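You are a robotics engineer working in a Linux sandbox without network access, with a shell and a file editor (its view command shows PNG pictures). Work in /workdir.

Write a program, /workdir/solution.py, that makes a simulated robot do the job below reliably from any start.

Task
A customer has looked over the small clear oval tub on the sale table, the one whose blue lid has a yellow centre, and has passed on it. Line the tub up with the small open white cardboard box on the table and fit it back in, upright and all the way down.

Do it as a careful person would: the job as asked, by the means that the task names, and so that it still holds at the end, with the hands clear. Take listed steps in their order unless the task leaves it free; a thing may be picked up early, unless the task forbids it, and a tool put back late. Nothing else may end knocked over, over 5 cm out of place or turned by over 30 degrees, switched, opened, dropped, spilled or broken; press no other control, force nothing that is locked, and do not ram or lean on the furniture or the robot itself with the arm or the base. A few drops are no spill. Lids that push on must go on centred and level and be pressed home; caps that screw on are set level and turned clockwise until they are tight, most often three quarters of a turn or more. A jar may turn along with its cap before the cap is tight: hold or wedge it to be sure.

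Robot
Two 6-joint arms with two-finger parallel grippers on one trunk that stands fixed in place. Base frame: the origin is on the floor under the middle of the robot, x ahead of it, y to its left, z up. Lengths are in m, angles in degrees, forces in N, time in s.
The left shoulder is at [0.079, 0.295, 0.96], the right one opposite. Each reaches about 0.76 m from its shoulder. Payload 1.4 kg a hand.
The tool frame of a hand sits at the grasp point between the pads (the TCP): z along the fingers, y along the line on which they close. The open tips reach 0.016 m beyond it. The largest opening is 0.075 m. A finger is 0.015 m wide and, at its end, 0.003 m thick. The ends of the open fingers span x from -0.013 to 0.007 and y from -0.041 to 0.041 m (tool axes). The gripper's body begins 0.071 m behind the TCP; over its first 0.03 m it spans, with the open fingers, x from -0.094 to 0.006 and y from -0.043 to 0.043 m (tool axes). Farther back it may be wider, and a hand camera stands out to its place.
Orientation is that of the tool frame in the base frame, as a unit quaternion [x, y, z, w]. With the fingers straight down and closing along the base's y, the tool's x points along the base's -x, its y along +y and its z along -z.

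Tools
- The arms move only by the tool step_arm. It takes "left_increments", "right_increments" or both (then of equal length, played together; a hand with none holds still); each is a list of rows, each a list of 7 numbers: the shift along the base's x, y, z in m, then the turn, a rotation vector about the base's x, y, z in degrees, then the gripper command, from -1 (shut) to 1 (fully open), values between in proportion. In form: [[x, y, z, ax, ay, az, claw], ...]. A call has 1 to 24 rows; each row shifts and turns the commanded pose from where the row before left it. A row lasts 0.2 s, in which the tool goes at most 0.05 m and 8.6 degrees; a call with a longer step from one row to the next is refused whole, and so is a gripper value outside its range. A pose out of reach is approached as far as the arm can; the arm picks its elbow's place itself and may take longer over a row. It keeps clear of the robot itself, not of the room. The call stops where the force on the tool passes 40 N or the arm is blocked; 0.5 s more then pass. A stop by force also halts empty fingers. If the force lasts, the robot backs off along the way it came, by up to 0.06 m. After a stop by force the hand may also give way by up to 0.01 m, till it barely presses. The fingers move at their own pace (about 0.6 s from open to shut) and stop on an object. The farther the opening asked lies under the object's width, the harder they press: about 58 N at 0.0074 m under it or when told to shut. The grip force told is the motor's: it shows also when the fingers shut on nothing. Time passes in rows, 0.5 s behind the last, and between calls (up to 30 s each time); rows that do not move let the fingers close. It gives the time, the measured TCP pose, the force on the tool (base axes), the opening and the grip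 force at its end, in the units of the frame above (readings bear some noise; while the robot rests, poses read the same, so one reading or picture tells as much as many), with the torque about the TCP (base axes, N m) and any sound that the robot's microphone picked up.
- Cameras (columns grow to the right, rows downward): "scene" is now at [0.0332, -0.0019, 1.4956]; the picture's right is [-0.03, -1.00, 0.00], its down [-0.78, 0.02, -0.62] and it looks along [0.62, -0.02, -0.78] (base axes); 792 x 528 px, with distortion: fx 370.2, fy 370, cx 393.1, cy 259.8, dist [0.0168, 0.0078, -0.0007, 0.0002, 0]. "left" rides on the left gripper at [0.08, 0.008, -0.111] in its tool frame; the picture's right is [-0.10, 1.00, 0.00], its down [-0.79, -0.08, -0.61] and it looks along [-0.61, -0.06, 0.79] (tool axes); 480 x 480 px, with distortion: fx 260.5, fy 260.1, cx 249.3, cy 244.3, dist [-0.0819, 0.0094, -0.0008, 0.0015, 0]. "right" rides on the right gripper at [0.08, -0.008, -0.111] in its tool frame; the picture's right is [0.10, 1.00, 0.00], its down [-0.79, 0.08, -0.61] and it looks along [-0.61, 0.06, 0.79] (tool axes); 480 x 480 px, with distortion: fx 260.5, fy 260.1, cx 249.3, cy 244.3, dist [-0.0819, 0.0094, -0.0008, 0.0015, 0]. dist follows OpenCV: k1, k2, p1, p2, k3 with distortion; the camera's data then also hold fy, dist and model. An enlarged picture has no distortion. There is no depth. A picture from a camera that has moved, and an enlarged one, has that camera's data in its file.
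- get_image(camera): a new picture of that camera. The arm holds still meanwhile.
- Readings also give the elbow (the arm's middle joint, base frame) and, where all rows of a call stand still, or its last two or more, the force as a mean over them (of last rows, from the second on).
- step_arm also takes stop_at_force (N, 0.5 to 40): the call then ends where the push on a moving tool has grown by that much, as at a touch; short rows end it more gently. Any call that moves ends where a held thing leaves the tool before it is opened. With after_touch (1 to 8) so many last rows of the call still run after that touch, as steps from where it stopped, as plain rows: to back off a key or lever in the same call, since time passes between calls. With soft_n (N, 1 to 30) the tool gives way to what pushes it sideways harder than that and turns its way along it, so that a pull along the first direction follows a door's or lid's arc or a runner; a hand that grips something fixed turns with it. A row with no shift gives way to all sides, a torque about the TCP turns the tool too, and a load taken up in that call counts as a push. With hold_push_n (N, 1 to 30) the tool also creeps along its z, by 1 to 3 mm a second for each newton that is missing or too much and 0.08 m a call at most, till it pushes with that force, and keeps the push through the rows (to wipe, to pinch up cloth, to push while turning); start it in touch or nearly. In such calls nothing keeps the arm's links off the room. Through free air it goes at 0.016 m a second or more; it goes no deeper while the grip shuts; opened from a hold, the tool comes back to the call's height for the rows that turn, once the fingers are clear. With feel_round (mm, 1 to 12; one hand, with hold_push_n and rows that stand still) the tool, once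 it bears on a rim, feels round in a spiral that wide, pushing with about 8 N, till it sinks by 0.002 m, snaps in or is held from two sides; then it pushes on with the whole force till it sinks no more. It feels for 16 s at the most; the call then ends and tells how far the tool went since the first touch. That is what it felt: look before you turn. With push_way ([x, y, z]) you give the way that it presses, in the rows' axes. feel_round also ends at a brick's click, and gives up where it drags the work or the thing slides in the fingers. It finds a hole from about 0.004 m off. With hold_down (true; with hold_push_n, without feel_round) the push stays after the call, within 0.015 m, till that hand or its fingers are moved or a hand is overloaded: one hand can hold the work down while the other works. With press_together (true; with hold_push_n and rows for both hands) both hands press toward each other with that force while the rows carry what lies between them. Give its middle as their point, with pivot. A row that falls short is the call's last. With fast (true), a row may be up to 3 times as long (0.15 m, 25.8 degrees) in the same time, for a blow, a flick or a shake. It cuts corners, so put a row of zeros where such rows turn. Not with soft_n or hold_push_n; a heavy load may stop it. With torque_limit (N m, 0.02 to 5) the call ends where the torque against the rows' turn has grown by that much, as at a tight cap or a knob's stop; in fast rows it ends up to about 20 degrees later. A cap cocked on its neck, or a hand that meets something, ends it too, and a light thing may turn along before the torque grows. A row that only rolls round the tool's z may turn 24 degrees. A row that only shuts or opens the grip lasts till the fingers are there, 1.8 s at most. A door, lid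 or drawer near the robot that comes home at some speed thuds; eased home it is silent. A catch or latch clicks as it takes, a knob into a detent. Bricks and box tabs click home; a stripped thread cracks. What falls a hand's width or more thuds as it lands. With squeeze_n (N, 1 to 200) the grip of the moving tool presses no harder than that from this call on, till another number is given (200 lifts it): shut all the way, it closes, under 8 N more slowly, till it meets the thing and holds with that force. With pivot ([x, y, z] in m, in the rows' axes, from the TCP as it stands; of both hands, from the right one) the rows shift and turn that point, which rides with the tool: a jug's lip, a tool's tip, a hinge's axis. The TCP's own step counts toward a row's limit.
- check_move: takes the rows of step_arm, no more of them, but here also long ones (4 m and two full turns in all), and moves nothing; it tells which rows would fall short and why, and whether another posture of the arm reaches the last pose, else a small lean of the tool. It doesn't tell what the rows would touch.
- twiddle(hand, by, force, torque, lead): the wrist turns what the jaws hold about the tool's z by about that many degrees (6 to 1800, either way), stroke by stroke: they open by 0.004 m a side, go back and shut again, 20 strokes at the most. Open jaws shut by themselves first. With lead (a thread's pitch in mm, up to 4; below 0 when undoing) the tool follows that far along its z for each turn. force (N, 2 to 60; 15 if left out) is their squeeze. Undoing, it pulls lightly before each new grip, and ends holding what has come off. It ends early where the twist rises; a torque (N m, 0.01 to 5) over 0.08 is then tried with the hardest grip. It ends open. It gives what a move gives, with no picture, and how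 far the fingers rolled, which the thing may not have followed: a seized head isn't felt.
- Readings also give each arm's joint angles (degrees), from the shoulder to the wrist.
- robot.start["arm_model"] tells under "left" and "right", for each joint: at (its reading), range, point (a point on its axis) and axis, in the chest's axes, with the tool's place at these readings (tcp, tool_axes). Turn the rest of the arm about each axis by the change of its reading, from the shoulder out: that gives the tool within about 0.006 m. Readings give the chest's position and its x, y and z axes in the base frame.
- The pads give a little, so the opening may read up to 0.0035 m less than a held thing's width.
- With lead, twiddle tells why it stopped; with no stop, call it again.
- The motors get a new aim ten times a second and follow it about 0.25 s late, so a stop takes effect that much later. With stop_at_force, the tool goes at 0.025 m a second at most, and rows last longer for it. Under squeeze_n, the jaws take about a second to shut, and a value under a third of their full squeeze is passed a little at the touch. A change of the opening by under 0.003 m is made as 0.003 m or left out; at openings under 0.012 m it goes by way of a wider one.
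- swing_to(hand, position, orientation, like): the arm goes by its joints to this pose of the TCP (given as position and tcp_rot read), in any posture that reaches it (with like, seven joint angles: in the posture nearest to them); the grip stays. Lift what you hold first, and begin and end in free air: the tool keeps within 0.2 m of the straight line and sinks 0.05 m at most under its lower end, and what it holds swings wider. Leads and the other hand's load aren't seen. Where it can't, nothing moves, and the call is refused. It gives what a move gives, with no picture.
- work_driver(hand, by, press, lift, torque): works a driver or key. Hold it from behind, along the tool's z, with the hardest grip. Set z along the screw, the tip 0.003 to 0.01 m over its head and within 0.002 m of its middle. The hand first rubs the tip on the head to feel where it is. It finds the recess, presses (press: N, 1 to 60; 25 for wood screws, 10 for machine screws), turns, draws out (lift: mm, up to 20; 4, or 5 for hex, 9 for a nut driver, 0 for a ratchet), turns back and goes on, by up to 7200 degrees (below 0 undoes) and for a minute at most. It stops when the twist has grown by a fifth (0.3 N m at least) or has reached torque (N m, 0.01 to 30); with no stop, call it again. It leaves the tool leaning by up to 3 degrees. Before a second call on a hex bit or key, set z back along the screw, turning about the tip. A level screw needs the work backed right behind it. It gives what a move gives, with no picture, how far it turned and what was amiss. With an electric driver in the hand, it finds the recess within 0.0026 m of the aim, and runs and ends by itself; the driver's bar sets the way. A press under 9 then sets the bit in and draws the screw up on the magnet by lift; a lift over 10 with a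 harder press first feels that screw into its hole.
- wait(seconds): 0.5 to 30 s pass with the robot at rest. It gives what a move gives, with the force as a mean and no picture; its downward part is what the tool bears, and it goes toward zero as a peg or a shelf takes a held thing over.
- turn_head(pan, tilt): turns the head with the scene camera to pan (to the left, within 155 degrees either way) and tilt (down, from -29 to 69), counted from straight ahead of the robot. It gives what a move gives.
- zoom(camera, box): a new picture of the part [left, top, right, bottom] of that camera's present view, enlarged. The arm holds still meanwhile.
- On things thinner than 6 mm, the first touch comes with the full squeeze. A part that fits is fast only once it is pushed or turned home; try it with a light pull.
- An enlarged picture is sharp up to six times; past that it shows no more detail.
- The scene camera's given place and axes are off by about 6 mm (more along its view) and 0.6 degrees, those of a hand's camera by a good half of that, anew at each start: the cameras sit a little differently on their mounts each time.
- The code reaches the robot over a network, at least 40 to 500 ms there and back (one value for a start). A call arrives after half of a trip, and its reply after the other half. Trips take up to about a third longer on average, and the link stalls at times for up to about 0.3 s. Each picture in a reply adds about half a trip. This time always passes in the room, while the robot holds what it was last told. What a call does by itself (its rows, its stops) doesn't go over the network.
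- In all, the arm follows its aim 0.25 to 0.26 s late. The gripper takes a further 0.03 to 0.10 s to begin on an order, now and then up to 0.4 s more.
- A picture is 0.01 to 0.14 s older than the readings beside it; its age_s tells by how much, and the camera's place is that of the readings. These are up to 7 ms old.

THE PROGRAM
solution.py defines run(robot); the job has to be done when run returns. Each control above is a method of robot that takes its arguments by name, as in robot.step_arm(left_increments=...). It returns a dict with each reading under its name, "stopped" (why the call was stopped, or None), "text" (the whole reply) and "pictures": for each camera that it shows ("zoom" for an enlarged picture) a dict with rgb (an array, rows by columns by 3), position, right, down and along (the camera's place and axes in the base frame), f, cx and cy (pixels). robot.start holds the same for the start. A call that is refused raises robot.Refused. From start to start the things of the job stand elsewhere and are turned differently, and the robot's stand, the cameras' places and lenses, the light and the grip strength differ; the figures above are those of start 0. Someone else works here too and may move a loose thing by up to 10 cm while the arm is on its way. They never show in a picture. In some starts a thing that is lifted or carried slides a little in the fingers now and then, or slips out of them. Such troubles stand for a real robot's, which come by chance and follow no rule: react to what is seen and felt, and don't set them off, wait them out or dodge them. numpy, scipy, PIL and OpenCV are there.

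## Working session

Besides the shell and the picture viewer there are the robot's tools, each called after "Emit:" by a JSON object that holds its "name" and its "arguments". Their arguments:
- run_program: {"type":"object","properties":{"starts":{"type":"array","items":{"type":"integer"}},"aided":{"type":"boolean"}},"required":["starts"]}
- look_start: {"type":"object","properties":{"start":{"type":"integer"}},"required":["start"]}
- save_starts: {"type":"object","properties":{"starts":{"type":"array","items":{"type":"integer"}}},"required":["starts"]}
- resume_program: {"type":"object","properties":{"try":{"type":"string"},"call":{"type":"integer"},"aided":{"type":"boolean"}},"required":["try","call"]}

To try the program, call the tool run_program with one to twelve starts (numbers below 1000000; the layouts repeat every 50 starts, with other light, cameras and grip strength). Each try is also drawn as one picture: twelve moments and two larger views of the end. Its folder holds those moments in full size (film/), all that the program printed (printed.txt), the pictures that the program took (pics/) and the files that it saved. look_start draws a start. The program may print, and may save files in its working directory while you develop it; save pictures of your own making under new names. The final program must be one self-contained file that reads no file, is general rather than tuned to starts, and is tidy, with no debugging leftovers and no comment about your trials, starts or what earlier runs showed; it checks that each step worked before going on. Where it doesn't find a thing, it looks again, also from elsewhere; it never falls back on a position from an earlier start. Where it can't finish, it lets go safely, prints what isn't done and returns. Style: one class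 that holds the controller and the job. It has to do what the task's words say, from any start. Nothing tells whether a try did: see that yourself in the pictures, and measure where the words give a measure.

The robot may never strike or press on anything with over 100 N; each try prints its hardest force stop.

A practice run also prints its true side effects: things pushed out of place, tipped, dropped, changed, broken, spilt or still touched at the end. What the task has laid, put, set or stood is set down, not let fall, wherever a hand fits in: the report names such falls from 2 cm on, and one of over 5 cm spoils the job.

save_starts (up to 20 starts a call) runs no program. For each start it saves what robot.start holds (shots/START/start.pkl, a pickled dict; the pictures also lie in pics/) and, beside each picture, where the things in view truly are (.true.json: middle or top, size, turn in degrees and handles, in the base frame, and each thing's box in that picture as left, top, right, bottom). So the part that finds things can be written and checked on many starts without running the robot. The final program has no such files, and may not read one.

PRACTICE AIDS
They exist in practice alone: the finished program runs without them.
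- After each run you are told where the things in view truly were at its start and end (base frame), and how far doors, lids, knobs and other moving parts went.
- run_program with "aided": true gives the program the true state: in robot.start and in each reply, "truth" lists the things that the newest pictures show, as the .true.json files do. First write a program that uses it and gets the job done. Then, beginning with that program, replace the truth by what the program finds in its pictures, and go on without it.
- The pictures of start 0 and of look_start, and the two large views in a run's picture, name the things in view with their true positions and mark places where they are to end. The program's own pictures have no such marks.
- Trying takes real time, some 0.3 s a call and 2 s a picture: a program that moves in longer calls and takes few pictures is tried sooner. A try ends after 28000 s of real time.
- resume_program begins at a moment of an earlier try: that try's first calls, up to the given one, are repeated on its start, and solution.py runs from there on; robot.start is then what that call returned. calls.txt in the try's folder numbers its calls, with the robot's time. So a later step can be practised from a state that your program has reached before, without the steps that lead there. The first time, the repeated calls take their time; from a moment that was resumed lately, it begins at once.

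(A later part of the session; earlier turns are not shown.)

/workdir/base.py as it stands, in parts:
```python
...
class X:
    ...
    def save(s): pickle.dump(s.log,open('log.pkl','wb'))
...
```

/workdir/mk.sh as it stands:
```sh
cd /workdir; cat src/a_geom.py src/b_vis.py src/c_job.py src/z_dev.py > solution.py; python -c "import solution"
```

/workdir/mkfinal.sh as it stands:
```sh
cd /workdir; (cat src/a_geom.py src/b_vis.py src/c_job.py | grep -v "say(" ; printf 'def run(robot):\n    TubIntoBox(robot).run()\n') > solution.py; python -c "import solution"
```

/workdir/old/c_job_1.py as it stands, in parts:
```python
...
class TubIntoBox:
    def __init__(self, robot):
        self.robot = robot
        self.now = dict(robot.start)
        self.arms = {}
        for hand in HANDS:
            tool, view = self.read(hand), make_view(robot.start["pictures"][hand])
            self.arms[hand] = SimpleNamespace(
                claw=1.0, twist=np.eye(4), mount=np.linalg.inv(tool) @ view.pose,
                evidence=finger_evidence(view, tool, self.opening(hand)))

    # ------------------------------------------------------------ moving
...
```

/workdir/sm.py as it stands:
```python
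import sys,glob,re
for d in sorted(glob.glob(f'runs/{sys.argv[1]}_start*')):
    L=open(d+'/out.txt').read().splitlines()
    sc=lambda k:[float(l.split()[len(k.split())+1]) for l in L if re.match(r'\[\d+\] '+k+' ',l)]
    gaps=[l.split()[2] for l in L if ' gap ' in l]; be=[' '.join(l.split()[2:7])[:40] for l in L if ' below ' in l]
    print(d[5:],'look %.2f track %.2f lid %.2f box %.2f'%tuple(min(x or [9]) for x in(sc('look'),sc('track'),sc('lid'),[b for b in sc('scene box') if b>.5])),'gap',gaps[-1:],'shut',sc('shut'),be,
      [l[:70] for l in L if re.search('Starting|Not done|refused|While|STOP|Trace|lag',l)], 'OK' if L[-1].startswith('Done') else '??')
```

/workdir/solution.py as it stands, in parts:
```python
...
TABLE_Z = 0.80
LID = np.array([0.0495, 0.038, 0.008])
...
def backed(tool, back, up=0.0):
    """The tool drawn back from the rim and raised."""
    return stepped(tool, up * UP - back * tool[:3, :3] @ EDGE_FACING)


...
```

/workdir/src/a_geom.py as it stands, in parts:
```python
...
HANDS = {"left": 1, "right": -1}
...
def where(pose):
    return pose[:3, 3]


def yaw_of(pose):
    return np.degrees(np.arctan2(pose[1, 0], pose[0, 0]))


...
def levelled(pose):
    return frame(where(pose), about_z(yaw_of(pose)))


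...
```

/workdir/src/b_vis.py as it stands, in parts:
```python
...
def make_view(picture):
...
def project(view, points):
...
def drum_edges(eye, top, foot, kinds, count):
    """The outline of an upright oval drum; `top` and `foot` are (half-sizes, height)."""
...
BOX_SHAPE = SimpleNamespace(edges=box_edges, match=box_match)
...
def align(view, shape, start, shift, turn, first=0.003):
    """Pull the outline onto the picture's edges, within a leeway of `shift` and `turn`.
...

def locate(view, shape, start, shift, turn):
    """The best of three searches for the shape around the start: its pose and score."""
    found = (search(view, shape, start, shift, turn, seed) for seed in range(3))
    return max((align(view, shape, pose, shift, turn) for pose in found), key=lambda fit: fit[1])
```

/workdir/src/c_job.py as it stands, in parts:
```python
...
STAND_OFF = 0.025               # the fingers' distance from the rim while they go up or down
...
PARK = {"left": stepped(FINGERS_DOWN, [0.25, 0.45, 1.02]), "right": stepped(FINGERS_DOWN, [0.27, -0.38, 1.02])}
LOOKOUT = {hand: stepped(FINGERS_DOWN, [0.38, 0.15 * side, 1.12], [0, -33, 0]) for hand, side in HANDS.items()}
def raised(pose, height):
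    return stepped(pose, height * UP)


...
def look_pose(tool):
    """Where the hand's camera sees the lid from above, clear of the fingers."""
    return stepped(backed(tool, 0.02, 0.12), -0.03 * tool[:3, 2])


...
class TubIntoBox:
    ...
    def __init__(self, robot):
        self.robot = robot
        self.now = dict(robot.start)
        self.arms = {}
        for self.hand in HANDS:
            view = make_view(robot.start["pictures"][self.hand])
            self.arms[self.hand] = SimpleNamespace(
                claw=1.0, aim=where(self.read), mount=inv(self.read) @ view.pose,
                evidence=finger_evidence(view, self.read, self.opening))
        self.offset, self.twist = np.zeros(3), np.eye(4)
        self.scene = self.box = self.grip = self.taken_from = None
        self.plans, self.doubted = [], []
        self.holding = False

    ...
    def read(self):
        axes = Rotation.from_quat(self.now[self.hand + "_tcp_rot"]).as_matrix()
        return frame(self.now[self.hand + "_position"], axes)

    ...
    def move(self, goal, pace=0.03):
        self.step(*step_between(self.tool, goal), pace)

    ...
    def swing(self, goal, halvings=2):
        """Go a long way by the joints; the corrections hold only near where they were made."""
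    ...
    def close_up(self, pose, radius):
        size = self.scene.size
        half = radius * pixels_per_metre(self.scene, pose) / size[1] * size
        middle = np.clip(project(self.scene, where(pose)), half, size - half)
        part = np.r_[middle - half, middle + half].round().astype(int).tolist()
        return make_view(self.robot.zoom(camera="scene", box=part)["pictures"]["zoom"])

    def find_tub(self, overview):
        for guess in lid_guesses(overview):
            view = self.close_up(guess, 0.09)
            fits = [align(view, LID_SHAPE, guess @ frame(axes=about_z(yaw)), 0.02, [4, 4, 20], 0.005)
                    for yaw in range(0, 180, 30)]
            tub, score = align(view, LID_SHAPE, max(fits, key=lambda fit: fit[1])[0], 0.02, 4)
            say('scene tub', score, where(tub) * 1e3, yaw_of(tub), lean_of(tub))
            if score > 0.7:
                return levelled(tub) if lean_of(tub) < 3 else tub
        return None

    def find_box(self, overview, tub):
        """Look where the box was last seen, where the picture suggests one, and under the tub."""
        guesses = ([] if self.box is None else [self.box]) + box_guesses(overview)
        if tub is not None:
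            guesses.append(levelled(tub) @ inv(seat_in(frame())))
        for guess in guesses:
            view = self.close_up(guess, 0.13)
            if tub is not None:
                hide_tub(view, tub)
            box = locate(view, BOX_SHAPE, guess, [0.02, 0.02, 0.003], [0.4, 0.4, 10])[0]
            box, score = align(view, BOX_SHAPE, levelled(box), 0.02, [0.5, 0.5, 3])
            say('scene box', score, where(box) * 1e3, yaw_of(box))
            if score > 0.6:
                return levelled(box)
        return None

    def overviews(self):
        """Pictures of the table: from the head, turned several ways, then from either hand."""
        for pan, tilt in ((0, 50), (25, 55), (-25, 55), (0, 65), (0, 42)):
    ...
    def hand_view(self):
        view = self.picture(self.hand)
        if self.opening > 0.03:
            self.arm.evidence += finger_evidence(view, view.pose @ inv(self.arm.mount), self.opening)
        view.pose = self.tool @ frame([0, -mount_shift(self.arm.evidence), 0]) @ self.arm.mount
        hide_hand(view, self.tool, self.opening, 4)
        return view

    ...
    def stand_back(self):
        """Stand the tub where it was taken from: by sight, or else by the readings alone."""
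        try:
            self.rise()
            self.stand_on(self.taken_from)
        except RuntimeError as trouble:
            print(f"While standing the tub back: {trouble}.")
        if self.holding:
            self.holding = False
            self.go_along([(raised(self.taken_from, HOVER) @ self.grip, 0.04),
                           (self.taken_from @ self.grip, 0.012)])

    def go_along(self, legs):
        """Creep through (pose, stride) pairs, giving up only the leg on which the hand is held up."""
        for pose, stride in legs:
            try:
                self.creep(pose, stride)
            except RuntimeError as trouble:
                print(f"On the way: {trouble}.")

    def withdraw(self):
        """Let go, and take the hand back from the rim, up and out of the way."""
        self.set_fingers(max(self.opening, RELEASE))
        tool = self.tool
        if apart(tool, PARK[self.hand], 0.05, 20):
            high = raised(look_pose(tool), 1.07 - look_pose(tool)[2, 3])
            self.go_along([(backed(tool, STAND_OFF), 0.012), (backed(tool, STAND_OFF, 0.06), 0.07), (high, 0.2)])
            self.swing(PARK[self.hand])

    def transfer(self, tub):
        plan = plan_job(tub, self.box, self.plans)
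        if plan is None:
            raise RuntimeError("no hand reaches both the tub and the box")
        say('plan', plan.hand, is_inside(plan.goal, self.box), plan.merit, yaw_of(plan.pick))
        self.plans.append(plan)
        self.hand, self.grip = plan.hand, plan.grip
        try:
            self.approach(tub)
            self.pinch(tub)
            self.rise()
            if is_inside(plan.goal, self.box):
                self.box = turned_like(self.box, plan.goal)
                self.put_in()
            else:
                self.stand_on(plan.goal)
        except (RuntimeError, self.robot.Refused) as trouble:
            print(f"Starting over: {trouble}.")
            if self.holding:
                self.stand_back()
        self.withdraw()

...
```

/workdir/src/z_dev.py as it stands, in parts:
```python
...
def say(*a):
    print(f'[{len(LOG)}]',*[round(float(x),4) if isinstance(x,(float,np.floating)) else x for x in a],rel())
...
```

```bash
cd /workdir && cp -r src old/src_v20 && python - <<'EOF'
p='src/c_job.py'; s=open(p).read()
def rep(a,b,n=1):
    global s
    assert s.count(a)==n,(a,s.count(a)); s=s.replace(a,b)
rep('''        for guess in guesses:
            view = self.close_up(guess, 0.13)''','''        fits = []
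        for guess in guesses:
            view = self.close_up(guess, 0.13)''')
rep('''            box, score = align(view, BOX_SHAPE, levelled(box), 0.02, [0.5, 0.5, 3])
            say('scene box', score, where(box) * 1e3, yaw_of(box))
            if score > 0.6:
                return levelled(box)
        return None
''','''            box, score = align(view, BOX_SHAPE, levelled(box), 0.02, [0.5, 0.5, 3])
            say('scene box', score, where(box) * 1e3, yaw_of(box))
            if score > 0.7:
                return levelled(box)
            fits.append((box, score))
        box, score = best_of(fits)
        return levelled(box) if score > 0.55 else None
''')
rep("max(fits, key=lambda fit: fit[1])[0], 0.02, 4)","best_of(fits)[0], 0.02, 4)")
rep('''        self.now = dict(robot.start)
        self.arms = {}
        for self.hand in HANDS:
            view = make_view(robot.start["pictures"][self.hand])
            self.arms[self.hand] = SimpleNamespace(''','''        self.troubles = (RuntimeError, robot.Refused)
        self.now = dict(robot.start)
        self.arms = {}
        for hand in HANDS:
            self.hand = hand
            view = make_view(robot.start["pictures"][hand])
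            self.arms[hand] = SimpleNamespace(''')
rep('''        for self.hand in HANDS:
            self.swing(LOOKOUT[self.hand])
            view = self.hand_view()
            self.swing(PARK[self.hand])
''','''        for hand in HANDS:
            self.hand = hand
            self.swing(LOOKOUT[hand])
            view = self.hand_view()
            self.swing(PARK[hand])
''')
rep('''            for self.hand in HANDS:
                self.move(PARK[self.hand])
''','''            for hand in HANDS:
                self.hand = hand
                self.move(PARK[hand])
''')
rep("except (RuntimeError, self.robot.Refused) as trouble","except self.troubles as trouble",2)
rep("except RuntimeError as trouble","except self.troubles as trouble",2)
open(p,'w').write(s)
p='src/b_vis.py'; s=open(p).read()
rep('''def locate(view, shape, start, shift, turn):''','''def best_of(fits):
    """Of (pose, score) pairs, the one with the highest score."""
    return max(fits, key=lambda fit: fit[1], default=(None, 0))


def locate(view, shape, start, shift, turn):''')
rep("    return max((align(view, shape, pose, shift, turn) for pose in found), key=lambda fit: fit[1])","    return best_of(align(view, shape, pose, shift, turn) for pose in found)")
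open(p,'w').write(s)
EOF
sh mk.sh; tail -c 200 src/b_vis.py | cat -A | tail -4; tail -c 100 src/a_geom.py | cat -A | tail -3;  tail -c 100 src/c_job.py | cat -A | tail -3
```

```text
e around the start: its pose and score."""$
    found = (search(view, shape, start, shift, turn, seed) for seed in range(3))$
    return best_of(align(view, shape, pose, shift, turn) for pose in found)$
    return [(FINGER + [0, opening / 2, 0]) * [1, side, 1] for side in (1, -1)] + [PALM, WRIST]$
$
$
            print(f"Not done, the tub is not seen to stand in the box: {trouble}.")$
$
$
```

Emit:
{"name": "run_program", "arguments": {"starts": [112,115,116,117,118,119,120,121,122,123,124,125]}}

```text
start 112: the program ran to its end; ended at 111 s after 128 calls; force stops 0; side effects: none; picture: runs/021_start112/film.png
truly, at the start (base frame, m): oval tub middle [0.644, 0.056, 0.85], turned -11.0 degrees; white box top [0.643, -0.207, 0.804], turned 46.0 degrees; oval tub lid middle [0.644, 0.056, 0.896], turned -11.0 degrees; small cardboard tray middle [0.643, -0.207, 0.827], turned 46.0 degrees
truly, at the end (base frame, m): oval tub middle [0.642, -0.205, 0.854], turned -43.0 degrees; white box top [0.643, -0.207, 0.804], turned 46.0 degrees; oval tub lid middle [0.642, -0.205, 0.9], turned -43.0 degrees
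truly, parts that move: kitchen scale tare button slides from 0 (shut) to 2 (open) mm: -0 at the start, -0 to -0 on the way, -0 at the end; pepper-labeled shaker flap turns from 0 (shut) to 120 (open) degrees: -0 at the start, -0 to -0 on the way, -0 at the end; salt-labeled shaker flap turns from 0 (shut) to 120 (open) degrees: -0 at the start, -0 to -0 on the way, -0 at the end; scale power switch slides from 0 (shut) to 8 (open) mm: 0 at the start, 0 to 0 on the way, 0 at the end; dial turns from 0 (shut) to 355 (open) degrees: 0 at the start, 0 to 0 on the way, 0 at the end

start 115: the program ran to its end; ended at 106 s after 106 calls; force stops 0; side effects: none; picture: runs/021_start115/film.png
truly, at the start (base frame, m): oval tub middle [0.527, 0.069, 0.85], turned 54.0 degrees; white box top [0.621, -0.214, 0.804], turned -15.0 degrees; oval tub lid middle [0.527, 0.069, 0.896], turned 54.0 degrees
truly, at the end (base frame, m): oval tub middle [0.621, -0.218, 0.854], turned 74.0 degrees; white box top [0.621, -0.214, 0.804], turned -15.0 degrees; oval tub lid middle [0.621, -0.218, 0.9], turned 74.0 degrees; small cardboard tray middle [0.621, -0.214, 0.827], turned -15.0 degrees
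truly, parts that move: pepper-labeled shaker flap turns from 0 (shut) to 120 (open) degrees: -0 at the start, -0 to -0 on the way, -0 at the end; kitchen scale tare button slides from 0 (shut) to 2 (open) mm: -0 at the start, -0 to -0 on the way, -0 at the end; salt-labeled shaker flap turns from 0 (shut) to 120 (open) degrees: -0 at the start, -0 to -0 on the way, -0 at the end; scale power switch slides from 0 (shut) to 8 (open) mm: 0 at the start, 0 to 0 on the way, 0 at the end; dial turns from 0 (shut) to 355 (open) degrees: 0 at the start, 0 to 0 on the way, 0 at the end

start 116: the program ran to its end; ended at 78 s after 84 calls; force stops 0; side effects: none; picture: runs/021_start116/film.png
truly, at the start (base frame, m): oval tub middle [0.618, 0.199, 0.85], turned -114.0 degrees; white box top [0.525, -0.208, 0.804], turned 126.0 degrees; small cardboard tray middle [0.525, -0.208, 0.827], turned 126.0 degrees; oval tub lid middle [0.618, 0.199, 0.896], turned -114.0 degrees
truly, at the end (base frame, m): oval tub middle [0.526, -0.209, 0.854], turned -144.0 degrees; white box top [0.525, -0.208, 0.804], turned 126.0 degrees; oval tub lid middle [0.526, -0.209, 0.9], turned -144.0 degrees; small cardboard tray middle [0.525, -0.208, 0.827], turned 126.0 degrees
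truly, parts that move: scale power switch slides from 0 (shut) to 8 (open) mm: 0 at the start, 0 to 0 on the way, 0 at the end; kitchen scale tare button slides from 0 (shut) to 2 (open) mm: -0 at the start, -0 to -0 on the way, -0 at the end; pepper-labeled shaker flap turns from 0 (shut) to 120 (open) degrees: -0 at the start, -0 to -0 on the way, -0 at the end; salt-labeled shaker flap turns from 0 (shut) to 120 (open) degrees: -0 at the start, -0 to -0 on the way, -0 at the end

start 117: the program ran to its end; ended at 122 s after 103 calls; force stops 0; side effects: none; picture: runs/021_start117/film.png
truly, at the start (base frame, m): oval tub middle [0.493, 0.139, 0.85], turned -70.0 degrees; oval tub lid middle [0.493, 0.139, 0.896], turned -70.0 degrees; small cardboard tray middle [0.593, -0.019, 0.827], turned -123.0 degrees
truly, at the end (base frame, m): oval tub middle [0.593, -0.019, 0.854], turned -33.0 degrees; white box top [0.593, -0.019, 0.804], turned -123.0 degrees
truly, parts that move: kitchen scale tare button slides from 0 (shut) to 2 (open) mm: -0 at the start, -0 to -0 on the way, -0 at the end; pepper-labeled shaker flap turns from 0 (shut) to 120 (open) degrees: -0 at the start, -0 to -0 on the way, -0 at the end; salt-labeled shaker flap turns from 0 (shut) to 120 (open) degrees: -0 at the start, -0 to -0 on the way, -0 at the end; scale power switch slides from 0 (shut) to 8 (open) mm: 0 at the start, 0 to 0 on the way, 0 at the end

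start 118: the program ran to its end; ended at 91 s after 95 calls; force stops 0; side effects: none; picture: runs/021_start118/film.png
truly, at the start (base frame, m): oval tub middle [0.551, 0.137, 0.85], turned 42.0 degrees; oval tub lid middle [0.551, 0.137, 0.896], turned 42.0 degrees
truly, at the end (base frame, m): oval tub middle [0.686, -0.078, 0.854], turned 100.0 degrees
truly, parts that move: kitchen scale tare button slides from 0 (shut) to 2 (open) mm: -0 at the start, -0 to -0 on the way, -0 at the end; pepper-labeled shaker flap turns from 0 (shut) to 120 (open) degrees: -0 at the start, -0 to -0 on the way, -0 at the end; scale power switch slides from 0 (shut) to 8 (open) mm: 0 at the start, 0 to 0 on the way, 0 at the end; salt-labeled shaker flap turns from 0 (shut) to 120 (open) degrees: -0 at the start, -0 to -0 on the way, -0 at the end; dial turns from 0 (shut) to 355 (open) degrees: 0 at the start, 0 to 0 on the way, 0 at the end

start 119: the program ran to its end; ended at 107 s after 101 calls; force stops 0; side effects: none; picture: runs/021_start119/film.png
truly, at the start (base frame, m): oval tub middle [0.61, 0.145, 0.85], turned 180.0 degrees; small cardboard tray middle [0.56, -0.238, 0.827], turned -101.0 degrees
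truly, at the end (base frame, m): oval tub middle [0.558, -0.238, 0.854], turned 168.0 degrees; white box top [0.56, -0.238, 0.804], turned -101.0 degrees; oval tub lid middle [0.558, -0.238, 0.9], turned 168.0 degrees; small cardboard tray middle [0.56, -0.238, 0.827], turned -101.0 degrees
truly, parts that move: kitchen scale tare button slides from 0 (shut) to 2 (open) mm: -0 at the start, -0 to -0 on the way, -0 at the end; pepper-labeled shaker flap turns from 0 (shut) to 120 (open) degrees: -0 at the start, -0 to -0 on the way, -0 at the end; scale power switch slides from 0 (shut) to 8 (open) mm: 0 at the start, 0 to 0 on the way, 0 at the end; salt-labeled shaker flap turns from 0 (shut) to 120 (open) degrees: -0 at the start, -0 to -0 on the way, -0 at the end

start 120: the program ran to its end; ended at 91 s after 99 calls; force stops 0; side effects: none; picture: runs/021_start120/film.png
truly, at the start (base frame, m): oval tub middle [0.539, 0.231, 0.85], turned -179.0 degrees; small cardboard tray middle [0.588, -0.123, 0.827], turned -179.0 degrees; oval tub lid middle [0.539, 0.231, 0.896], turned -179.0 degrees
truly, at the end (base frame, m): oval tub middle [0.588, -0.12, 0.854], turned 92.0 degrees; oval tub lid middle [0.588, -0.12, 0.9], turned 92.0 degrees
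truly, parts that move: kitchen scale tare button slides from 0 (shut) to 2 (open) mm: -0 at the start, -0 to -0 on the way, -0 at the end; pepper-labeled shaker flap turns from 0 (shut) to 120 (open) degrees: -0 at the start, -0 to -0 on the way, -0 at the end; scale power switch slides from 0 (shut) to 8 (open) mm: 0 at the start, 0 to 0 on the way, 0 at the end; salt-labeled shaker flap turns from 0 (shut) to 120 (open) degrees: -0 at the start, -0 to -0 on the way, -0 at the end; dial turns from 0 (shut) to 355 (open) degrees: 0 at the start, 0 to 0 on the way, 0 at the end

start 121: the program ran to its end; ended at 87 s after 94 calls; force stops 0; side effects: none; picture: runs/021_start121/film.png
truly, at the start (base frame, m): oval tub middle [0.5, 0.092, 0.85], turned 156.0 degrees; white box top [0.652, -0.161, 0.804], turned 178.0 degrees; oval tub lid middle [0.5, 0.092, 0.896], turned 156.0 degrees; small cardboard tray middle [0.652, -0.161, 0.827], turned 178.0 degrees
truly, at the end (base frame, m): oval tub middle [0.653, -0.162, 0.854], turned 88.0 degrees; white box top [0.652, -0.161, 0.804], turned 178.0 degrees
truly, parts that move: pepper-labeled shaker flap turns from 0 (shut) to 120 (open) degrees: -0 at the start, -0 to -0 on the way, -0 at the end; kitchen scale tare button slides from 0 (shut) to 2 (open) mm: -0 at the start, -0 to -0 on the way, -0 at the end; salt-labeled shaker flap turns from 0 (shut) to 120 (open) degrees: -0 at the start, -0 to -0 on the way, -0 at the end; scale power switch slides from 0 (shut) to 8 (open) mm: 0 at the start, 0 to 0 on the way, 0 at the end; dial turns from 0 (shut) to 355 (open) degrees: 0 at the start, 0 to 0 on the way, 0 at the end

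start 122: the program ran to its end; ended at 143 s after 126 calls; force stops 0; side effects: none; picture: runs/021_start122/film.png
truly, at the start (base frame, m): oval tub middle [0.72, 0.03, 0.85], turned 73.0 degrees; white box top [0.639, -0.134, 0.804], turned 26.0 degrees; small cardboard tray middle [0.639, -0.134, 0.827], turned 26.0 degrees; oval tub lid middle [0.72, 0.03, 0.896], turned 73.0 degrees
truly, at the end (base frame, m): oval tub middle [0.641, -0.135, 0.854], turned 116.0 degrees; white box top [0.639, -0.134, 0.804], turned 26.0 degrees
truly, parts that move: pepper-labeled shaker flap turns from 0 (shut) to 120 (open) degrees: -0 at the start, -0 to -0 on the way, -0 at the end; salt-labeled shaker flap turns from 0 (shut) to 120 (open) degrees: -0 at the start, -0 to -0 on the way, -0 at the end; scale power switch slides from 0 (shut) to 8 (open) mm: 0 at the start, 0 to 0 on the way, 0 at the end; kitchen scale tare button slides from 0 (shut) to 2 (open) mm: -0 at the start, -0 to -0 on the way, -0 at the end; dial turns from 0 (shut) to 355 (open) degrees: 0 at the start, 0 to 0 on the way, 0 at the end

start 123: the program ran to its end; ended at 73 s after 79 calls; force stops 0; side effects: none; picture: runs/021_start123/film.png
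truly, at the start (base frame, m): oval tub middle [0.548, 0.213, 0.85], turned -143.0 degrees; white box top [0.639, 0.025, 0.804], turned 104.0 degrees; oval tub lid middle [0.548, 0.213, 0.896], turned -143.0 degrees; small cardboard tray middle [0.639, 0.025, 0.827], turned 104.0 degrees
truly, at the end (base frame, m): oval tub middle [0.64, 0.024, 0.854], turned -166.0 degrees; white box top [0.639, 0.025, 0.804], turned 104.0 degrees
truly, parts that move: kitchen scale tare button slides from 0 (shut) to 2 (open) mm: -0 at the start, -0 to -0 on the way, -0 at the end; scale power switch slides from 0 (shut) to 8 (open) mm: 0 at the start, 0 to 0 on the way, 0 at the end; pepper-labeled shaker flap turns from 0 (shut) to 120 (open) degrees: -0 at the start, -0 to -0 on the way, -0 at the end; salt-labeled shaker flap turns from 0 (shut) to 120 (open) degrees: -0 at the start, -0 to -0 on the way, -0 at the end; dial turns from 0 (shut) to 355 (open) degrees: 0 at the start, 0 to 0 on the way, 0 at the end

start 124: the program ran to its end; ended at 153 s after 110 calls; force stops 0; side effects: none; picture: runs/021_start124/film.png
truly, at the start (base frame, m): oval tub middle [0.516, 0.013, 0.85], turned -83.0 degrees; oval tub lid middle [0.516, 0.013, 0.896], turned -83.0 degrees; small cardboard tray middle [0.611, -0.182, 0.827], turned 171.0 degrees
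truly, at the end (base frame, m): oval tub middle [0.609, -0.181, 0.854], turned -99.0 degrees; oval tub lid middle [0.609, -0.181, 0.9], turned -99.0 degrees; small cardboard tray middle [0.611, -0.182, 0.827], turned 171.0 degrees
truly, parts that move: kitchen scale tare button slides from 0 (shut) to 2 (open) mm: -0 at the start, -0 to -0 on the way, -0 at the end; pepper-labeled shaker flap turns from 0 (shut) to 120 (open) degrees: -0 at the start, -0 to -0 on the way, -0 at the end; salt-labeled shaker flap turns from 0 (shut) to 120 (open) degrees: -0 at the start, -0 to -0 on the way, -0 at the end; scale power switch slides from 0 (shut) to 8 (open) mm: 0 at the start, 0 to 0 on the way, 0 at the end; dial turns from 0 (shut) to 355 (open) degrees: 0 at the start, 0 to 0 on the way, 0 at the end

start 125: the program ran to its end; ended at 109 s after 96 calls; force stops 0; side effects: none; picture: runs/021_start125/film.png
truly, at the start (base frame, m): oval tub middle [0.546, 0.26, 0.85], turned -118.0 degrees; small cardboard tray middle [0.61, -0.168, 0.827], turned 9.0 degrees; oval tub lid middle [0.546, 0.26, 0.896], turned -118.0 degrees
truly, at the end (base frame, m): oval tub middle [0.61, -0.169, 0.854], turned -81.0 degrees; white box top [0.61, -0.168, 0.804], turned 9.0 degrees; oval tub lid middle [0.61, -0.169, 0.9], turned -81.0 degrees; small cardboard tray middle [0.61, -0.168, 0.827], turned 9.0 degrees
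truly, parts that move: scale power switch slides from 0 (shut) to 8 (open) mm: 0 at the start, 0 to 0 on the way, 0 at the end; kitchen scale tare button slides from 0 (shut) to 2 (open) mm: -0 at the start, -0 to -0 on the way, -0 at the end; pepper-labeled shaker flap turns from 0 (shut) to 120 (open) degrees: -0 at the start, -0 to -0 on the way, -0 at the end; salt-labeled shaker flap turns from 0 (shut) to 120 (open) degrees: -0 at the start, -0 to -0 on the way, -0 at the end
```

```bash
cd /workdir && python sm.py 021 && sh mkfinal.sh && wc -l solution.py && awk 'length>110{print FILENAME": "FNR": "length}' solution.py; grep -n "say\|truth\|open(" solution.py; python -m pyflakes solution.py 2>&1 | head; python - <<'EOF'
import ast,re
s=open('/workdir/solution.py').read(); t=ast.parse(s)
names=[n.name for n in ast.walk(t) if isinstance(n,(ast.FunctionDef,ast.ClassDef))]
for n in t.body:
    if isinstance(n,ast.Assign):
        names+= [x.id for tg in n.targets for x in ast.walk(tg) if isinstance(x,ast.Name)]
print('used once:',[n for n in names if len(re.findall(r'\b'+n+r'\b',s))<2])
EOF
```

```text
021_start112 look 0.93 track 0.78 lid 0.98 box 0.57 gap ['-0.012'] shut [0.0152] ['0.9522 0.8155 [ 5.6 -1.9'] [] OK
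021_start115 look 1.00 track 0.79 lid 0.99 box 0.93 gap ['-0.006'] shut [0.0153] ['0.9248 0.686 [5.7 1.6 0.7]'] ['[100] refused '] OK
021_start116 look 0.99 track 0.74 lid 0.99 box 0.80 gap ['-0.003'] shut [0.0153] ['0.8758 0.8842 [ 0.8 -2.1'] [] OK
021_start117 look 0.98 track 0.63 lid 0.97 box 0.82 gap ['-0.009'] shut [0.0154] ['0.7976 0.7864 [-2.1 -2.8 0.3]'] ['[8] refused '] OK
021_start118 look 0.98 track 0.72 lid 0.95 box 0.90 gap ['-0.0'] shut [0.0153] ['0.8531 0.6881 [ 0.6 -1.'] [] OK
021_start119 look 0.99 track 0.79 lid 0.96 box 0.94 gap ['-0.003'] shut [0.0154] ['0.9143 0.7445 [ 3.5 -1.1'] [] OK
021_start120 look 1.00 track 0.93 lid 0.95 box 0.97 gap ['-0.003'] shut [0.0152] ['0.8451 0.8119 [ 4.3 2.4'] [] OK
021_start121 look 1.00 track 0.86 lid 0.92 box 0.95 gap ['-0.006'] shut [0.0155] ['0.8206 0.7806 [0.2 1.4 1.4]'] [] OK
021_start122 look 0.98 track 0.78 lid 0.94 box 0.82 gap ['-0.003'] shut [0.0154] ['0.7415 0.7723 [-2. -4.5 -1.9]'] [] OK
021_start123 look 1.00 track 0.90 lid 0.97 box 0.78 gap ['-0.0'] shut [0.0151] ['0.8877 0.8074 [2.9 2.3 1.3]'] [] OK
021_start124 look 0.96 track 0.69 lid 0.95 box 0.90 gap ['-0.009'] shut [0.0154] ['0.8114 0.7777 [-2.4 -3.7 -0.8]'] [] OK
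021_start125 look 0.98 track 0.79 lid 0.99 box 0.89 gap ['-0.003'] shut [0.0154] ['0.8996 0.7107 [-0.3 -2.2 -0.5]'] [] OK
1000 solution.py
solution.py: 331: 112
solution.py: 438: 113
solution.py: 494: 111
solution.py: 495: 111
solution.py: 959: 113
python3.13: No module named pyflakes
used once: ['__init__']
```

```bash
cd /workdir && for n in 331 438 494 495 959; do sed -n ${n}p solution.py; done; sed -n 478,496p solution.py
```

```text
    parts, top = drum_edges(eye, (LID[:2] - 0.0004, LID[2]), (LID[:2], 0.0005 - LID[2]), ("outline", "side"), 7)
        uv = project(view, (points - where(pose)) @ turns.transpose(0, 2, 1) + where(start) + tries[:, None, :3])
PARK = {"left": stepped(FINGERS_DOWN, [0.25, 0.45, 1.02]), "right": stepped(FINGERS_DOWN, [0.27, -0.38, 1.02])}
LOOKOUT = {hand: stepped(FINGERS_DOWN, [0.38, 0.15 * side, 1.12], [0, -33, 0]) for hand, side in HANDS.items()}
            self.go_along([(backed(tool, STAND_OFF), 0.012), (backed(tool, STAND_OFF, 0.06), 0.07), (high, 0.2)])
    """Of (pose, score) pairs, the one with the highest score."""
    return max(fits, key=lambda fit: fit[1], default=(None, 0))


def locate(view, shape, start, shift, turn):
    """The best of three searches for the shape around the start: its pose and score."""
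    found = (search(view, shape, start, shift, turn, seed) for seed in range(3))
    return best_of(align(view, shape, pose, shift, turn) for pose in found)
# ---------------------------------------------------------------- planning

HOVER, ENTRY = 0.08, 0.064      # the tub's rise while carried, and just before it goes in
STAND_OFF = 0.025               # the fingers' distance from the rim while they go up or down
GAPE, RELEASE = 0.038, 0.034    # the fingers' opening before and after the pinch
PINCH_N = 30
HALF_TURN = frame(axes=about_z(180))
FINGERS_DOWN = frame(axes=np.diag([-1.0, 1, -1]))
PARK = {"left": stepped(FINGERS_DOWN, [0.25, 0.45, 1.02]), "right": stepped(FINGERS_DOWN, [0.27, -0.38, 1.02])}
LOOKOUT = {hand: stepped(FINGERS_DOWN, [0.38, 0.15 * side, 1.12], [0, -33, 0]) for hand, side in HANDS.items()}
```

```bash
cd /workdir && printf '\n\n' >> src/b_vis.py && python - <<'EOF'
def edit(p,pairs):
    s=open(p).read()
    for a,b in pairs:
        assert s.count(a)==1,a; s=s.replace(a,b)
    open(p,'w').write(s)
edit('src/b_vis.py',[
('''    parts, top = drum_edges(eye, (LID[:2] - 0.0004, LID[2]), (LID[:2], 0.0005 - LID[2]), ("outline", "side"), 7)
''','''    upper, lower = (LID[:2] - 0.0004, LID[2]), (LID[:2], 0.0005 - LID[2])
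    parts, top = drum_edges(eye, upper, lower, ("outline", "side"), 7)
'''),
('''        uv = project(view, (points - where(pose)) @ turns.transpose(0, 2, 1) + where(start) + tries[:, None, :3])
''','''        turned = (points - where(pose)) @ turns.transpose(0, 2, 1)
        uv = project(view, turned + where(start) + tries[:, None, :3])
''')])
edit('src/c_job.py',[
('''1.02]), "right": stepped''','''1.02]),
        "right": stepped'''),
('''[0, -33, 0]) for hand, side''','''[0, -33, 0])
           for hand, side'''),
('''            high = raised(look_pose(tool), 1.07 - look_pose(tool)[2, 3])
            self.go_along([(backed(tool, STAND_OFF), 0.012), (backed(tool, STAND_OFF, 0.06), 0.07), (high, 0.2)])
''','''            self.go_along([(backed(tool, STAND_OFF), 0.012), (backed(tool, STAND_OFF, 0.06), 0.07),
                           (raised(look_pose(tool), CLEAR_Z - look_pose(tool)[2, 3]), 0.2)])
'''),
('''PINCH_N = 30
''','''CLEAR_Z = TABLE_Z + 0.27        # the height from which the hand may swing away
PINCH_N = 30
''')])
EOF
sh mkfinal.sh && awk 'length>110' solution.py; grep -c "" solution.py; sed -n 484,502p solution.py; tail -52 solution.py; cp solution.py old/final_v1.py
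```

```text
1007
def locate(view, shape, start, shift, turn):
    """The best of three searches for the shape around the start: its pose and score."""
    found = (search(view, shape, start, shift, turn, seed) for seed in range(3))
    return best_of(align(view, shape, pose, shift, turn) for pose in found)


# ---------------------------------------------------------------- planning

HOVER, ENTRY = 0.08, 0.064      # the tub's rise while carried, and just before it goes in
STAND_OFF = 0.025               # the fingers' distance from the rim while they go up or down
GAPE, RELEASE = 0.038, 0.034    # the fingers' opening before and after the pinch
CLEAR_Z = TABLE_Z + 0.27        # the height from which the hand may swing away
PINCH_N = 30
HALF_TURN = frame(axes=about_z(180))
FINGERS_DOWN = frame(axes=np.diag([-1.0, 1, -1]))
PARK = {"left": stepped(FINGERS_DOWN, [0.25, 0.45, 1.02]),
        "right": stepped(FINGERS_DOWN, [0.27, -0.38, 1.02])}
LOOKOUT = {hand: stepped(FINGERS_DOWN, [0.38, 0.15 * side, 1.12], [0, -33, 0])
           for hand, side in HANDS.items()}
                self.creep(pose, stride)
            except self.troubles as trouble:
                print(f"On the way: {trouble}.")

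    def withdraw(self):
        """Let go, and take the hand back from the rim, up and out of the way."""
        self.set_fingers(max(self.opening, RELEASE))
        tool = self.tool
        if apart(tool, PARK[self.hand], 0.05, 20):
            self.go_along([(backed(tool, STAND_OFF), 0.012), (backed(tool, STAND_OFF, 0.06), 0.07),
                           (raised(look_pose(tool), CLEAR_Z - look_pose(tool)[2, 3]), 0.2)])
            self.swing(PARK[self.hand])

    def transfer(self, tub):
        plan = plan_job(tub, self.box, self.plans)
        if plan is None:
            raise RuntimeError("no hand reaches both the tub and the box")
        self.plans.append(plan)
        self.hand, self.grip = plan.hand, plan.grip
        try:
            self.approach(tub)
            self.pinch(tub)
            self.rise()
            if is_inside(plan.goal, self.box):
                self.box = turned_like(self.box, plan.goal)
                self.put_in()
            else:
                self.stand_on(plan.goal)
        except self.troubles as trouble:
            print(f"Starting over: {trouble}.")
            if self.holding:
                self.stand_back()
        self.withdraw()

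    def run(self):
        try:
            for hand in HANDS:
                self.hand = hand
                self.move(PARK[hand])
            tub = self.survey()
            while not is_seated(tub, self.box):
                if len(self.plans) == 6:
                    raise RuntimeError("six tries are used up")
                self.transfer(tub)
                tub = self.survey()
            print("Done: the tub stands lined up in the box.")
        except self.troubles as trouble:
            print(f"Not done, the tub is not seen to stand in the box: {trouble}.")


def run(robot):
    TubIntoBox(robot).run()
```

Emit:
{"name": "run_program", "arguments": {"starts": [30,31,32,33,34,35,36,37,38,39]}}

```text
start 30: the program ran to its end; ended at 86 s after 81 calls; force stops 0; side effects: none; picture: runs/022_start30/film.png
truly, at the start (base frame, m): oval tub middle [0.58, 0.162, 0.85], turned 69.0 degrees; oval tub lid middle [0.58, 0.162, 0.896], turned 69.0 degrees; small cardboard tray middle [0.619, -0.084, 0.827], turned 176.0 degrees
truly, at the end (base frame, m): oval tub middle [0.62, -0.086, 0.854], turned 86.0 degrees
truly, parts that move: pepper-labeled shaker flap turns from 0 (shut) to 120 (open) degrees: -0 at the start, -0 to -0 on the way, -0 at the end; kitchen scale tare button slides from 0 (shut) to 2 (open) mm: -0 at the start, -0 to -0 on the way, -0 at the end; scale power switch slides from 0 (shut) to 8 (open) mm: 0 at the start, 0 to 0 on the way, 0 at the end; salt-labeled shaker flap turns from 0 (shut) to 120 (open) degrees: -0 at the start, -0 to -0 on the way, -0 at the end
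Done: the tub stands lined up in the box.

start 31: the program ran to its end; ended at 116 s after 120 calls; force stops 0; side effects: none; picture: runs/022_start31/film.png
truly, at the start (base frame, m): oval tub middle [0.66, 0.077, 0.85], turned 69.0 degrees; white box top [0.627, -0.183, 0.804], turned 65.0 degrees; small cardboard tray middle [0.627, -0.183, 0.827], turned 65.0 degrees; oval tub lid middle [0.66, 0.077, 0.896], turned 69.0 degrees
truly, at the end (base frame, m): oval tub middle [0.626, -0.183, 0.854], turned -25.0 degrees; white box top [0.627, -0.183, 0.804], turned 65.0 degrees; oval tub lid middle [0.626, -0.183, 0.9], turned -25.0 degrees
truly, parts that move: pepper-labeled shaker flap turns from 0 (shut) to 120 (open) degrees: -0 at the start, -0 to -0 on the way, -0 at the end; salt-labeled shaker flap turns from 0 (shut) to 120 (open) degrees: -0 at the start, -0 to -0 on the way, -0 at the end; scale power switch slides from 0 (shut) to 8 (open) mm: 0 at the start, 0 to 0 on the way, 0 at the end; kitchen scale tare button slides from 0 (shut) to 2 (open) mm: -0 at the start, -0 to -0 on the way, -0 at the end; dial turns from 0 (shut) to 355 (open) degrees: 0 at the start, 0 to 0 on the way, 0 at the end
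Done: the tub stands lined up in the box.

start 32: the program ran to its end; ended at 123 s after 93 calls; force stops 0; side effects: none; picture: runs/022_start32/film.png
truly, at the start (base frame, m): oval tub middle [0.597, 0.027, 0.85], turned 152.0 degrees; white box top [0.533, -0.16, 0.804], turned 45.0 degrees; small cardboard tray middle [0.533, -0.16, 0.827], turned 45.0 degrees; oval tub lid middle [0.597, 0.027, 0.896], turned 152.0 degrees
truly, at the end (base frame, m): oval tub middle [0.534, -0.158, 0.854], turned 135.0 degrees; white box top [0.533, -0.16, 0.804], turned 45.0 degrees; oval tub lid middle [0.534, -0.158, 0.9], turned 135.0 degrees; small cardboard tray middle [0.533, -0.16, 0.827], turned 45.0 degrees
truly, parts that move: pepper-labeled shaker flap turns from 0 (shut) to 120 (open) degrees: -0 at the start, -0 to -0 on the way, -0 at the end; salt-labeled shaker flap turns from 0 (shut) to 120 (open) degrees: -0 at the start, -0 to -0 on the way, -0 at the end; kitchen scale tare button slides from 0 (shut) to 2 (open) mm: -0 at the start, -0 to -0 on the way, -0 at the end; scale power switch slides from 0 (shut) to 8 (open) mm: 0 at the start, 0 to 0 on the way, 0 at the end
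Done: the tub stands lined up in the box.

start 33: the program ran to its end; ended at 85 s after 98 calls; force stops 0; side effects: none; picture: runs/022_start33/film.png
truly, at the start (base frame, m): oval tub middle [0.583, 0.214, 0.85], turned 136.0 degrees; oval tub lid middle [0.583, 0.214, 0.896], turned 136.0 degrees; small cardboard tray middle [0.658, -0.116, 0.827], turned 19.0 degrees
truly, at the end (base frame, m): oval tub middle [0.659, -0.117, 0.854], turned 109.0 degrees; white box top [0.658, -0.116, 0.804], turned 19.0 degrees
truly, parts that move: kitchen scale tare button slides from 0 (shut) to 2 (open) mm: -0 at the start, -0 to -0 on the way, -0 at the end; pepper-labeled shaker flap turns from 0 (shut) to 120 (open) degrees: -0 at the start, -0 to -0 on the way, -0 at the end; salt-labeled shaker flap turns from 0 (shut) to 120 (open) degrees: -0 at the start, -0 to -0 on the way, -0 at the end; scale power switch slides from 0 (shut) to 8 (open) mm: 0 at the start, 0 to 0 on the way, 0 at the end; dial turns from 0 (shut) to 355 (open) degrees: 0 at the start, 0 to 0 on the way, 0 at the end
Done: the tub stands lined up in the box.

start 34: the program ran to its end; ended at 128 s after 94 calls; force stops 0; side effects: none; picture: runs/022_start34/film.png
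truly, at the start (base frame, m): oval tub middle [0.524, 0.086, 0.85], turned -67.0 degrees; oval tub lid middle [0.524, 0.086, 0.896], turned -67.0 degrees; small cardboard tray middle [0.604, -0.078, 0.827], turned 26.0 degrees
truly, at the end (base frame, m): oval tub middle [0.603, -0.075, 0.854], turned -63.0 degrees; white box top [0.604, -0.078, 0.804], turned 27.0 degrees
truly, parts that move: kitchen scale tare button slides from 0 (shut) to 2 (open) mm: -0 at the start, -0 to -0 on the way, -0 at the end; pepper-labeled shaker flap turns from 0 (shut) to 120 (open) degrees: -0 at the start, -0 to -0 on the way, -0 at the end; scale power switch slides from 0 (shut) to 8 (open) mm: 0 at the start, 0 to 0 on the way, 0 at the end; salt-labeled shaker flap turns from 0 (shut) to 120 (open) degrees: -0 at the start, -0 to -0 on the way, -0 at the end; dial turns from 0 (shut) to 355 (open) degrees: 0 at the start, 0 to 0 on the way, 0 at the end
Done: the tub stands lined up in the box.

start 35: the program ran to its end; ended at 120 s after 143 calls; force stops 0; side effects: none; picture: runs/022_start35/film.png
truly, at the start (base frame, m): oval tub middle [0.572, 0.198, 0.85], turned 5.0 degrees; white box top [0.575, 0.014, 0.804], turned -20.0 degrees; oval tub lid middle [0.572, 0.198, 0.896], turned 5.0 degrees; small cardboard tray middle [0.575, 0.014, 0.827], turned -20.0 degrees
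truly, at the end (base frame, m): oval tub middle [0.576, 0.014, 0.854], turned 72.0 degrees; white box top [0.575, 0.014, 0.804], turned -19.0 degrees
truly, parts that move: kitchen scale tare button slides from 0 (shut) to 2 (open) mm: -0 at the start, -0 to -0 on the way, -0 at the end; pepper-labeled shaker flap turns from 0 (shut) to 120 (open) degrees: -0 at the start, -0 to -0 on the way, -0 at the end; salt-labeled shaker flap turns from 0 (shut) to 120 (open) degrees: -0 at the start, -0 to -0 on the way, -0 at the end; scale power switch slides from 0 (shut) to 8 (open) mm: 0 at the start, 0 to 0 on the way, 0 at the end
Done: the tub stands lined up in the box.

start 36: the program ran to its end; ended at 105 s after 127 calls; force stops 0; side effects: none; picture: runs/022_start36/film.png
truly, at the start (base frame, m): oval tub middle [0.665, 0.156, 0.85], turned -71.0 degrees; small cardboard tray middle [0.593, -0.206, 0.827], turned 166.0 degrees
truly, at the end (base frame, m): oval tub middle [0.595, -0.204, 0.854], turned -104.0 degrees; white box top [0.593, -0.206, 0.804], turned 166.0 degrees; oval tub lid middle [0.595, -0.204, 0.9], turned -104.0 degrees; small cardboard tray middle [0.593, -0.206, 0.827], turned 166.0 degrees
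truly, parts that move: pepper-labeled shaker flap turns from 0 (shut) to 120 (open) degrees: -0 at the start, -0 to -0 on the way, -0 at the end; salt-labeled shaker flap turns from 0 (shut) to 120 (open) degrees: -0 at the start, -0 to -0 on the way, -0 at the end; scale power switch slides from 0 (shut) to 8 (open) mm: 0 at the start, 0 to 0 on the way, 0 at the end; kitchen scale tare button slides from 0 (shut) to 2 (open) mm: -0 at the start, -0 to -0 on the way, -0 at the end
Done: the tub stands lined up in the box.

start 37: the program ran to its end; ended at 116 s after 94 calls; force stops 0; side effects: none; picture: runs/022_start37/film.png
truly, at the start (base frame, m): oval tub middle [0.552, 0.109, 0.85], turned 98.0 degrees; white box top [0.681, -0.122, 0.804], turned 125.0 degrees; oval tub lid middle [0.552, 0.109, 0.896], turned 98.0 degrees; small cardboard tray middle [0.681, -0.122, 0.827], turned 125.0 degrees
truly, at the end (base frame, m): oval tub middle [0.683, -0.122, 0.854], turned 36.0 degrees; white box top [0.681, -0.122, 0.804], turned 125.0 degrees
truly, parts that move: pepper-labeled shaker flap turns from 0 (shut) to 120 (open) degrees: -0 at the start, -0 to -0 on the way, -0 at the end; kitchen scale tare button slides from 0 (shut) to 2 (open) mm: -0 at the start, -0 to -0 on the way, -0 at the end; salt-labeled shaker flap turns from 0 (shut) to 120 (open) degrees: -0 at the start, -0 to -0 on the way, -0 at the end; scale power switch slides from 0 (shut) to 8 (open) mm: 0 at the start, 0 to 0 on the way, 0 at the end; dial turns from 0 (shut) to 355 (open) degrees: 0 at the start, 0 to 0 on the way, 0 at the end
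Done: the tub stands lined up in the box.

start 38: the program ran to its end; ended at 114 s after 105 calls; force stops 0; side effects: none; picture: runs/022_start38/film.png
truly, at the start (base frame, m): oval tub middle [0.616, 0.145, 0.85], turned -179.0 degrees; small cardboard tray middle [0.615, -0.262, 0.827], turned -23.0 degrees
truly, at the end (base frame, m): oval tub middle [0.615, -0.26, 0.854], turned 67.0 degrees; oval tub lid middle [0.615, -0.26, 0.9], turned 67.0 degrees; small cardboard tray middle [0.615, -0.262, 0.827], turned -23.0 degrees
truly, parts that move: kitchen scale tare button slides from 0 (shut) to 2 (open) mm: -0 at the start, -0 to -0 on the way, -0 at the end; pepper-labeled shaker flap turns from 0 (shut) to 120 (open) degrees: -0 at the start, -0 to -0 on the way, -0 at the end; salt-labeled shaker flap turns from 0 (shut) to 120 (open) degrees: -0 at the start, -0 to -0 on the way, -0 at the end; scale power switch slides from 0 (shut) to 8 (open) mm: 0 at the start, 0 to 0 on the way, 0 at the end; dial turns from 0 (shut) to 355 (open) degrees: 0 at the start, 0 to 0 on the way, 0 at the end
Done: the tub stands lined up in the box.

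start 39: the program ran to its end; ended at 123 s after 112 calls; force stops 0; side effects: none; picture: runs/022_start39/film.png
truly, at the start (base frame, m): oval tub middle [0.577, 0.122, 0.85], turned 37.0 degrees; small cardboard tray middle [0.627, -0.155, 0.827], turned 158.0 degrees; oval tub lid middle [0.577, 0.122, 0.896], turned 37.0 degrees
truly, at the end (base frame, m): oval tub middle [0.629, -0.158, 0.854], turned 67.0 degrees; oval tub lid middle [0.629, -0.158, 0.9], turned 67.0 degrees
truly, parts that move: kitchen scale tare button slides from 0 (shut) to 2 (open) mm: -0 at the start, -0 to -0 on the way, -0 at the end; pepper-labeled shaker flap turns from 0 (shut) to 120 (open) degrees: -0 at the start, -0 to -0 on the way, -0 at the end; salt-labeled shaker flap turns from 0 (shut) to 120 (open) degrees: -0 at the start, -0 to -0 on the way, -0 at the end; scale power switch slides from 0 (shut) to 8 (open) mm: 0 at the start, 0 to 0 on the way, 0 at the end
Done: the tub stands lined up in the box.
```

```bash
cd /workdir && cat > ends.py <<'EOF'
import sys,glob
from PIL import Image,ImageDraw
ds=sorted(glob.glob(f'runs/{sys.argv[1]}_start*'))
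o=Image.new('RGB',(4*390,260*((len(ds)+3)//4)))
for k,d in enumerate(ds):
    i=Image.open(sorted(glob.glob(d+'/pics/*_zoom.png'))[-1]).convert('RGB').resize((390,260))
    ImageDraw.Draw(i).text((4,4),d[9:],fill='white'); o.paste(i,(390*(k%4),260*(k//4)))
o.save(f'v/ends{sys.argv[1]}.png')
EOF
python ends.py 022
```

```text
(no output)
```

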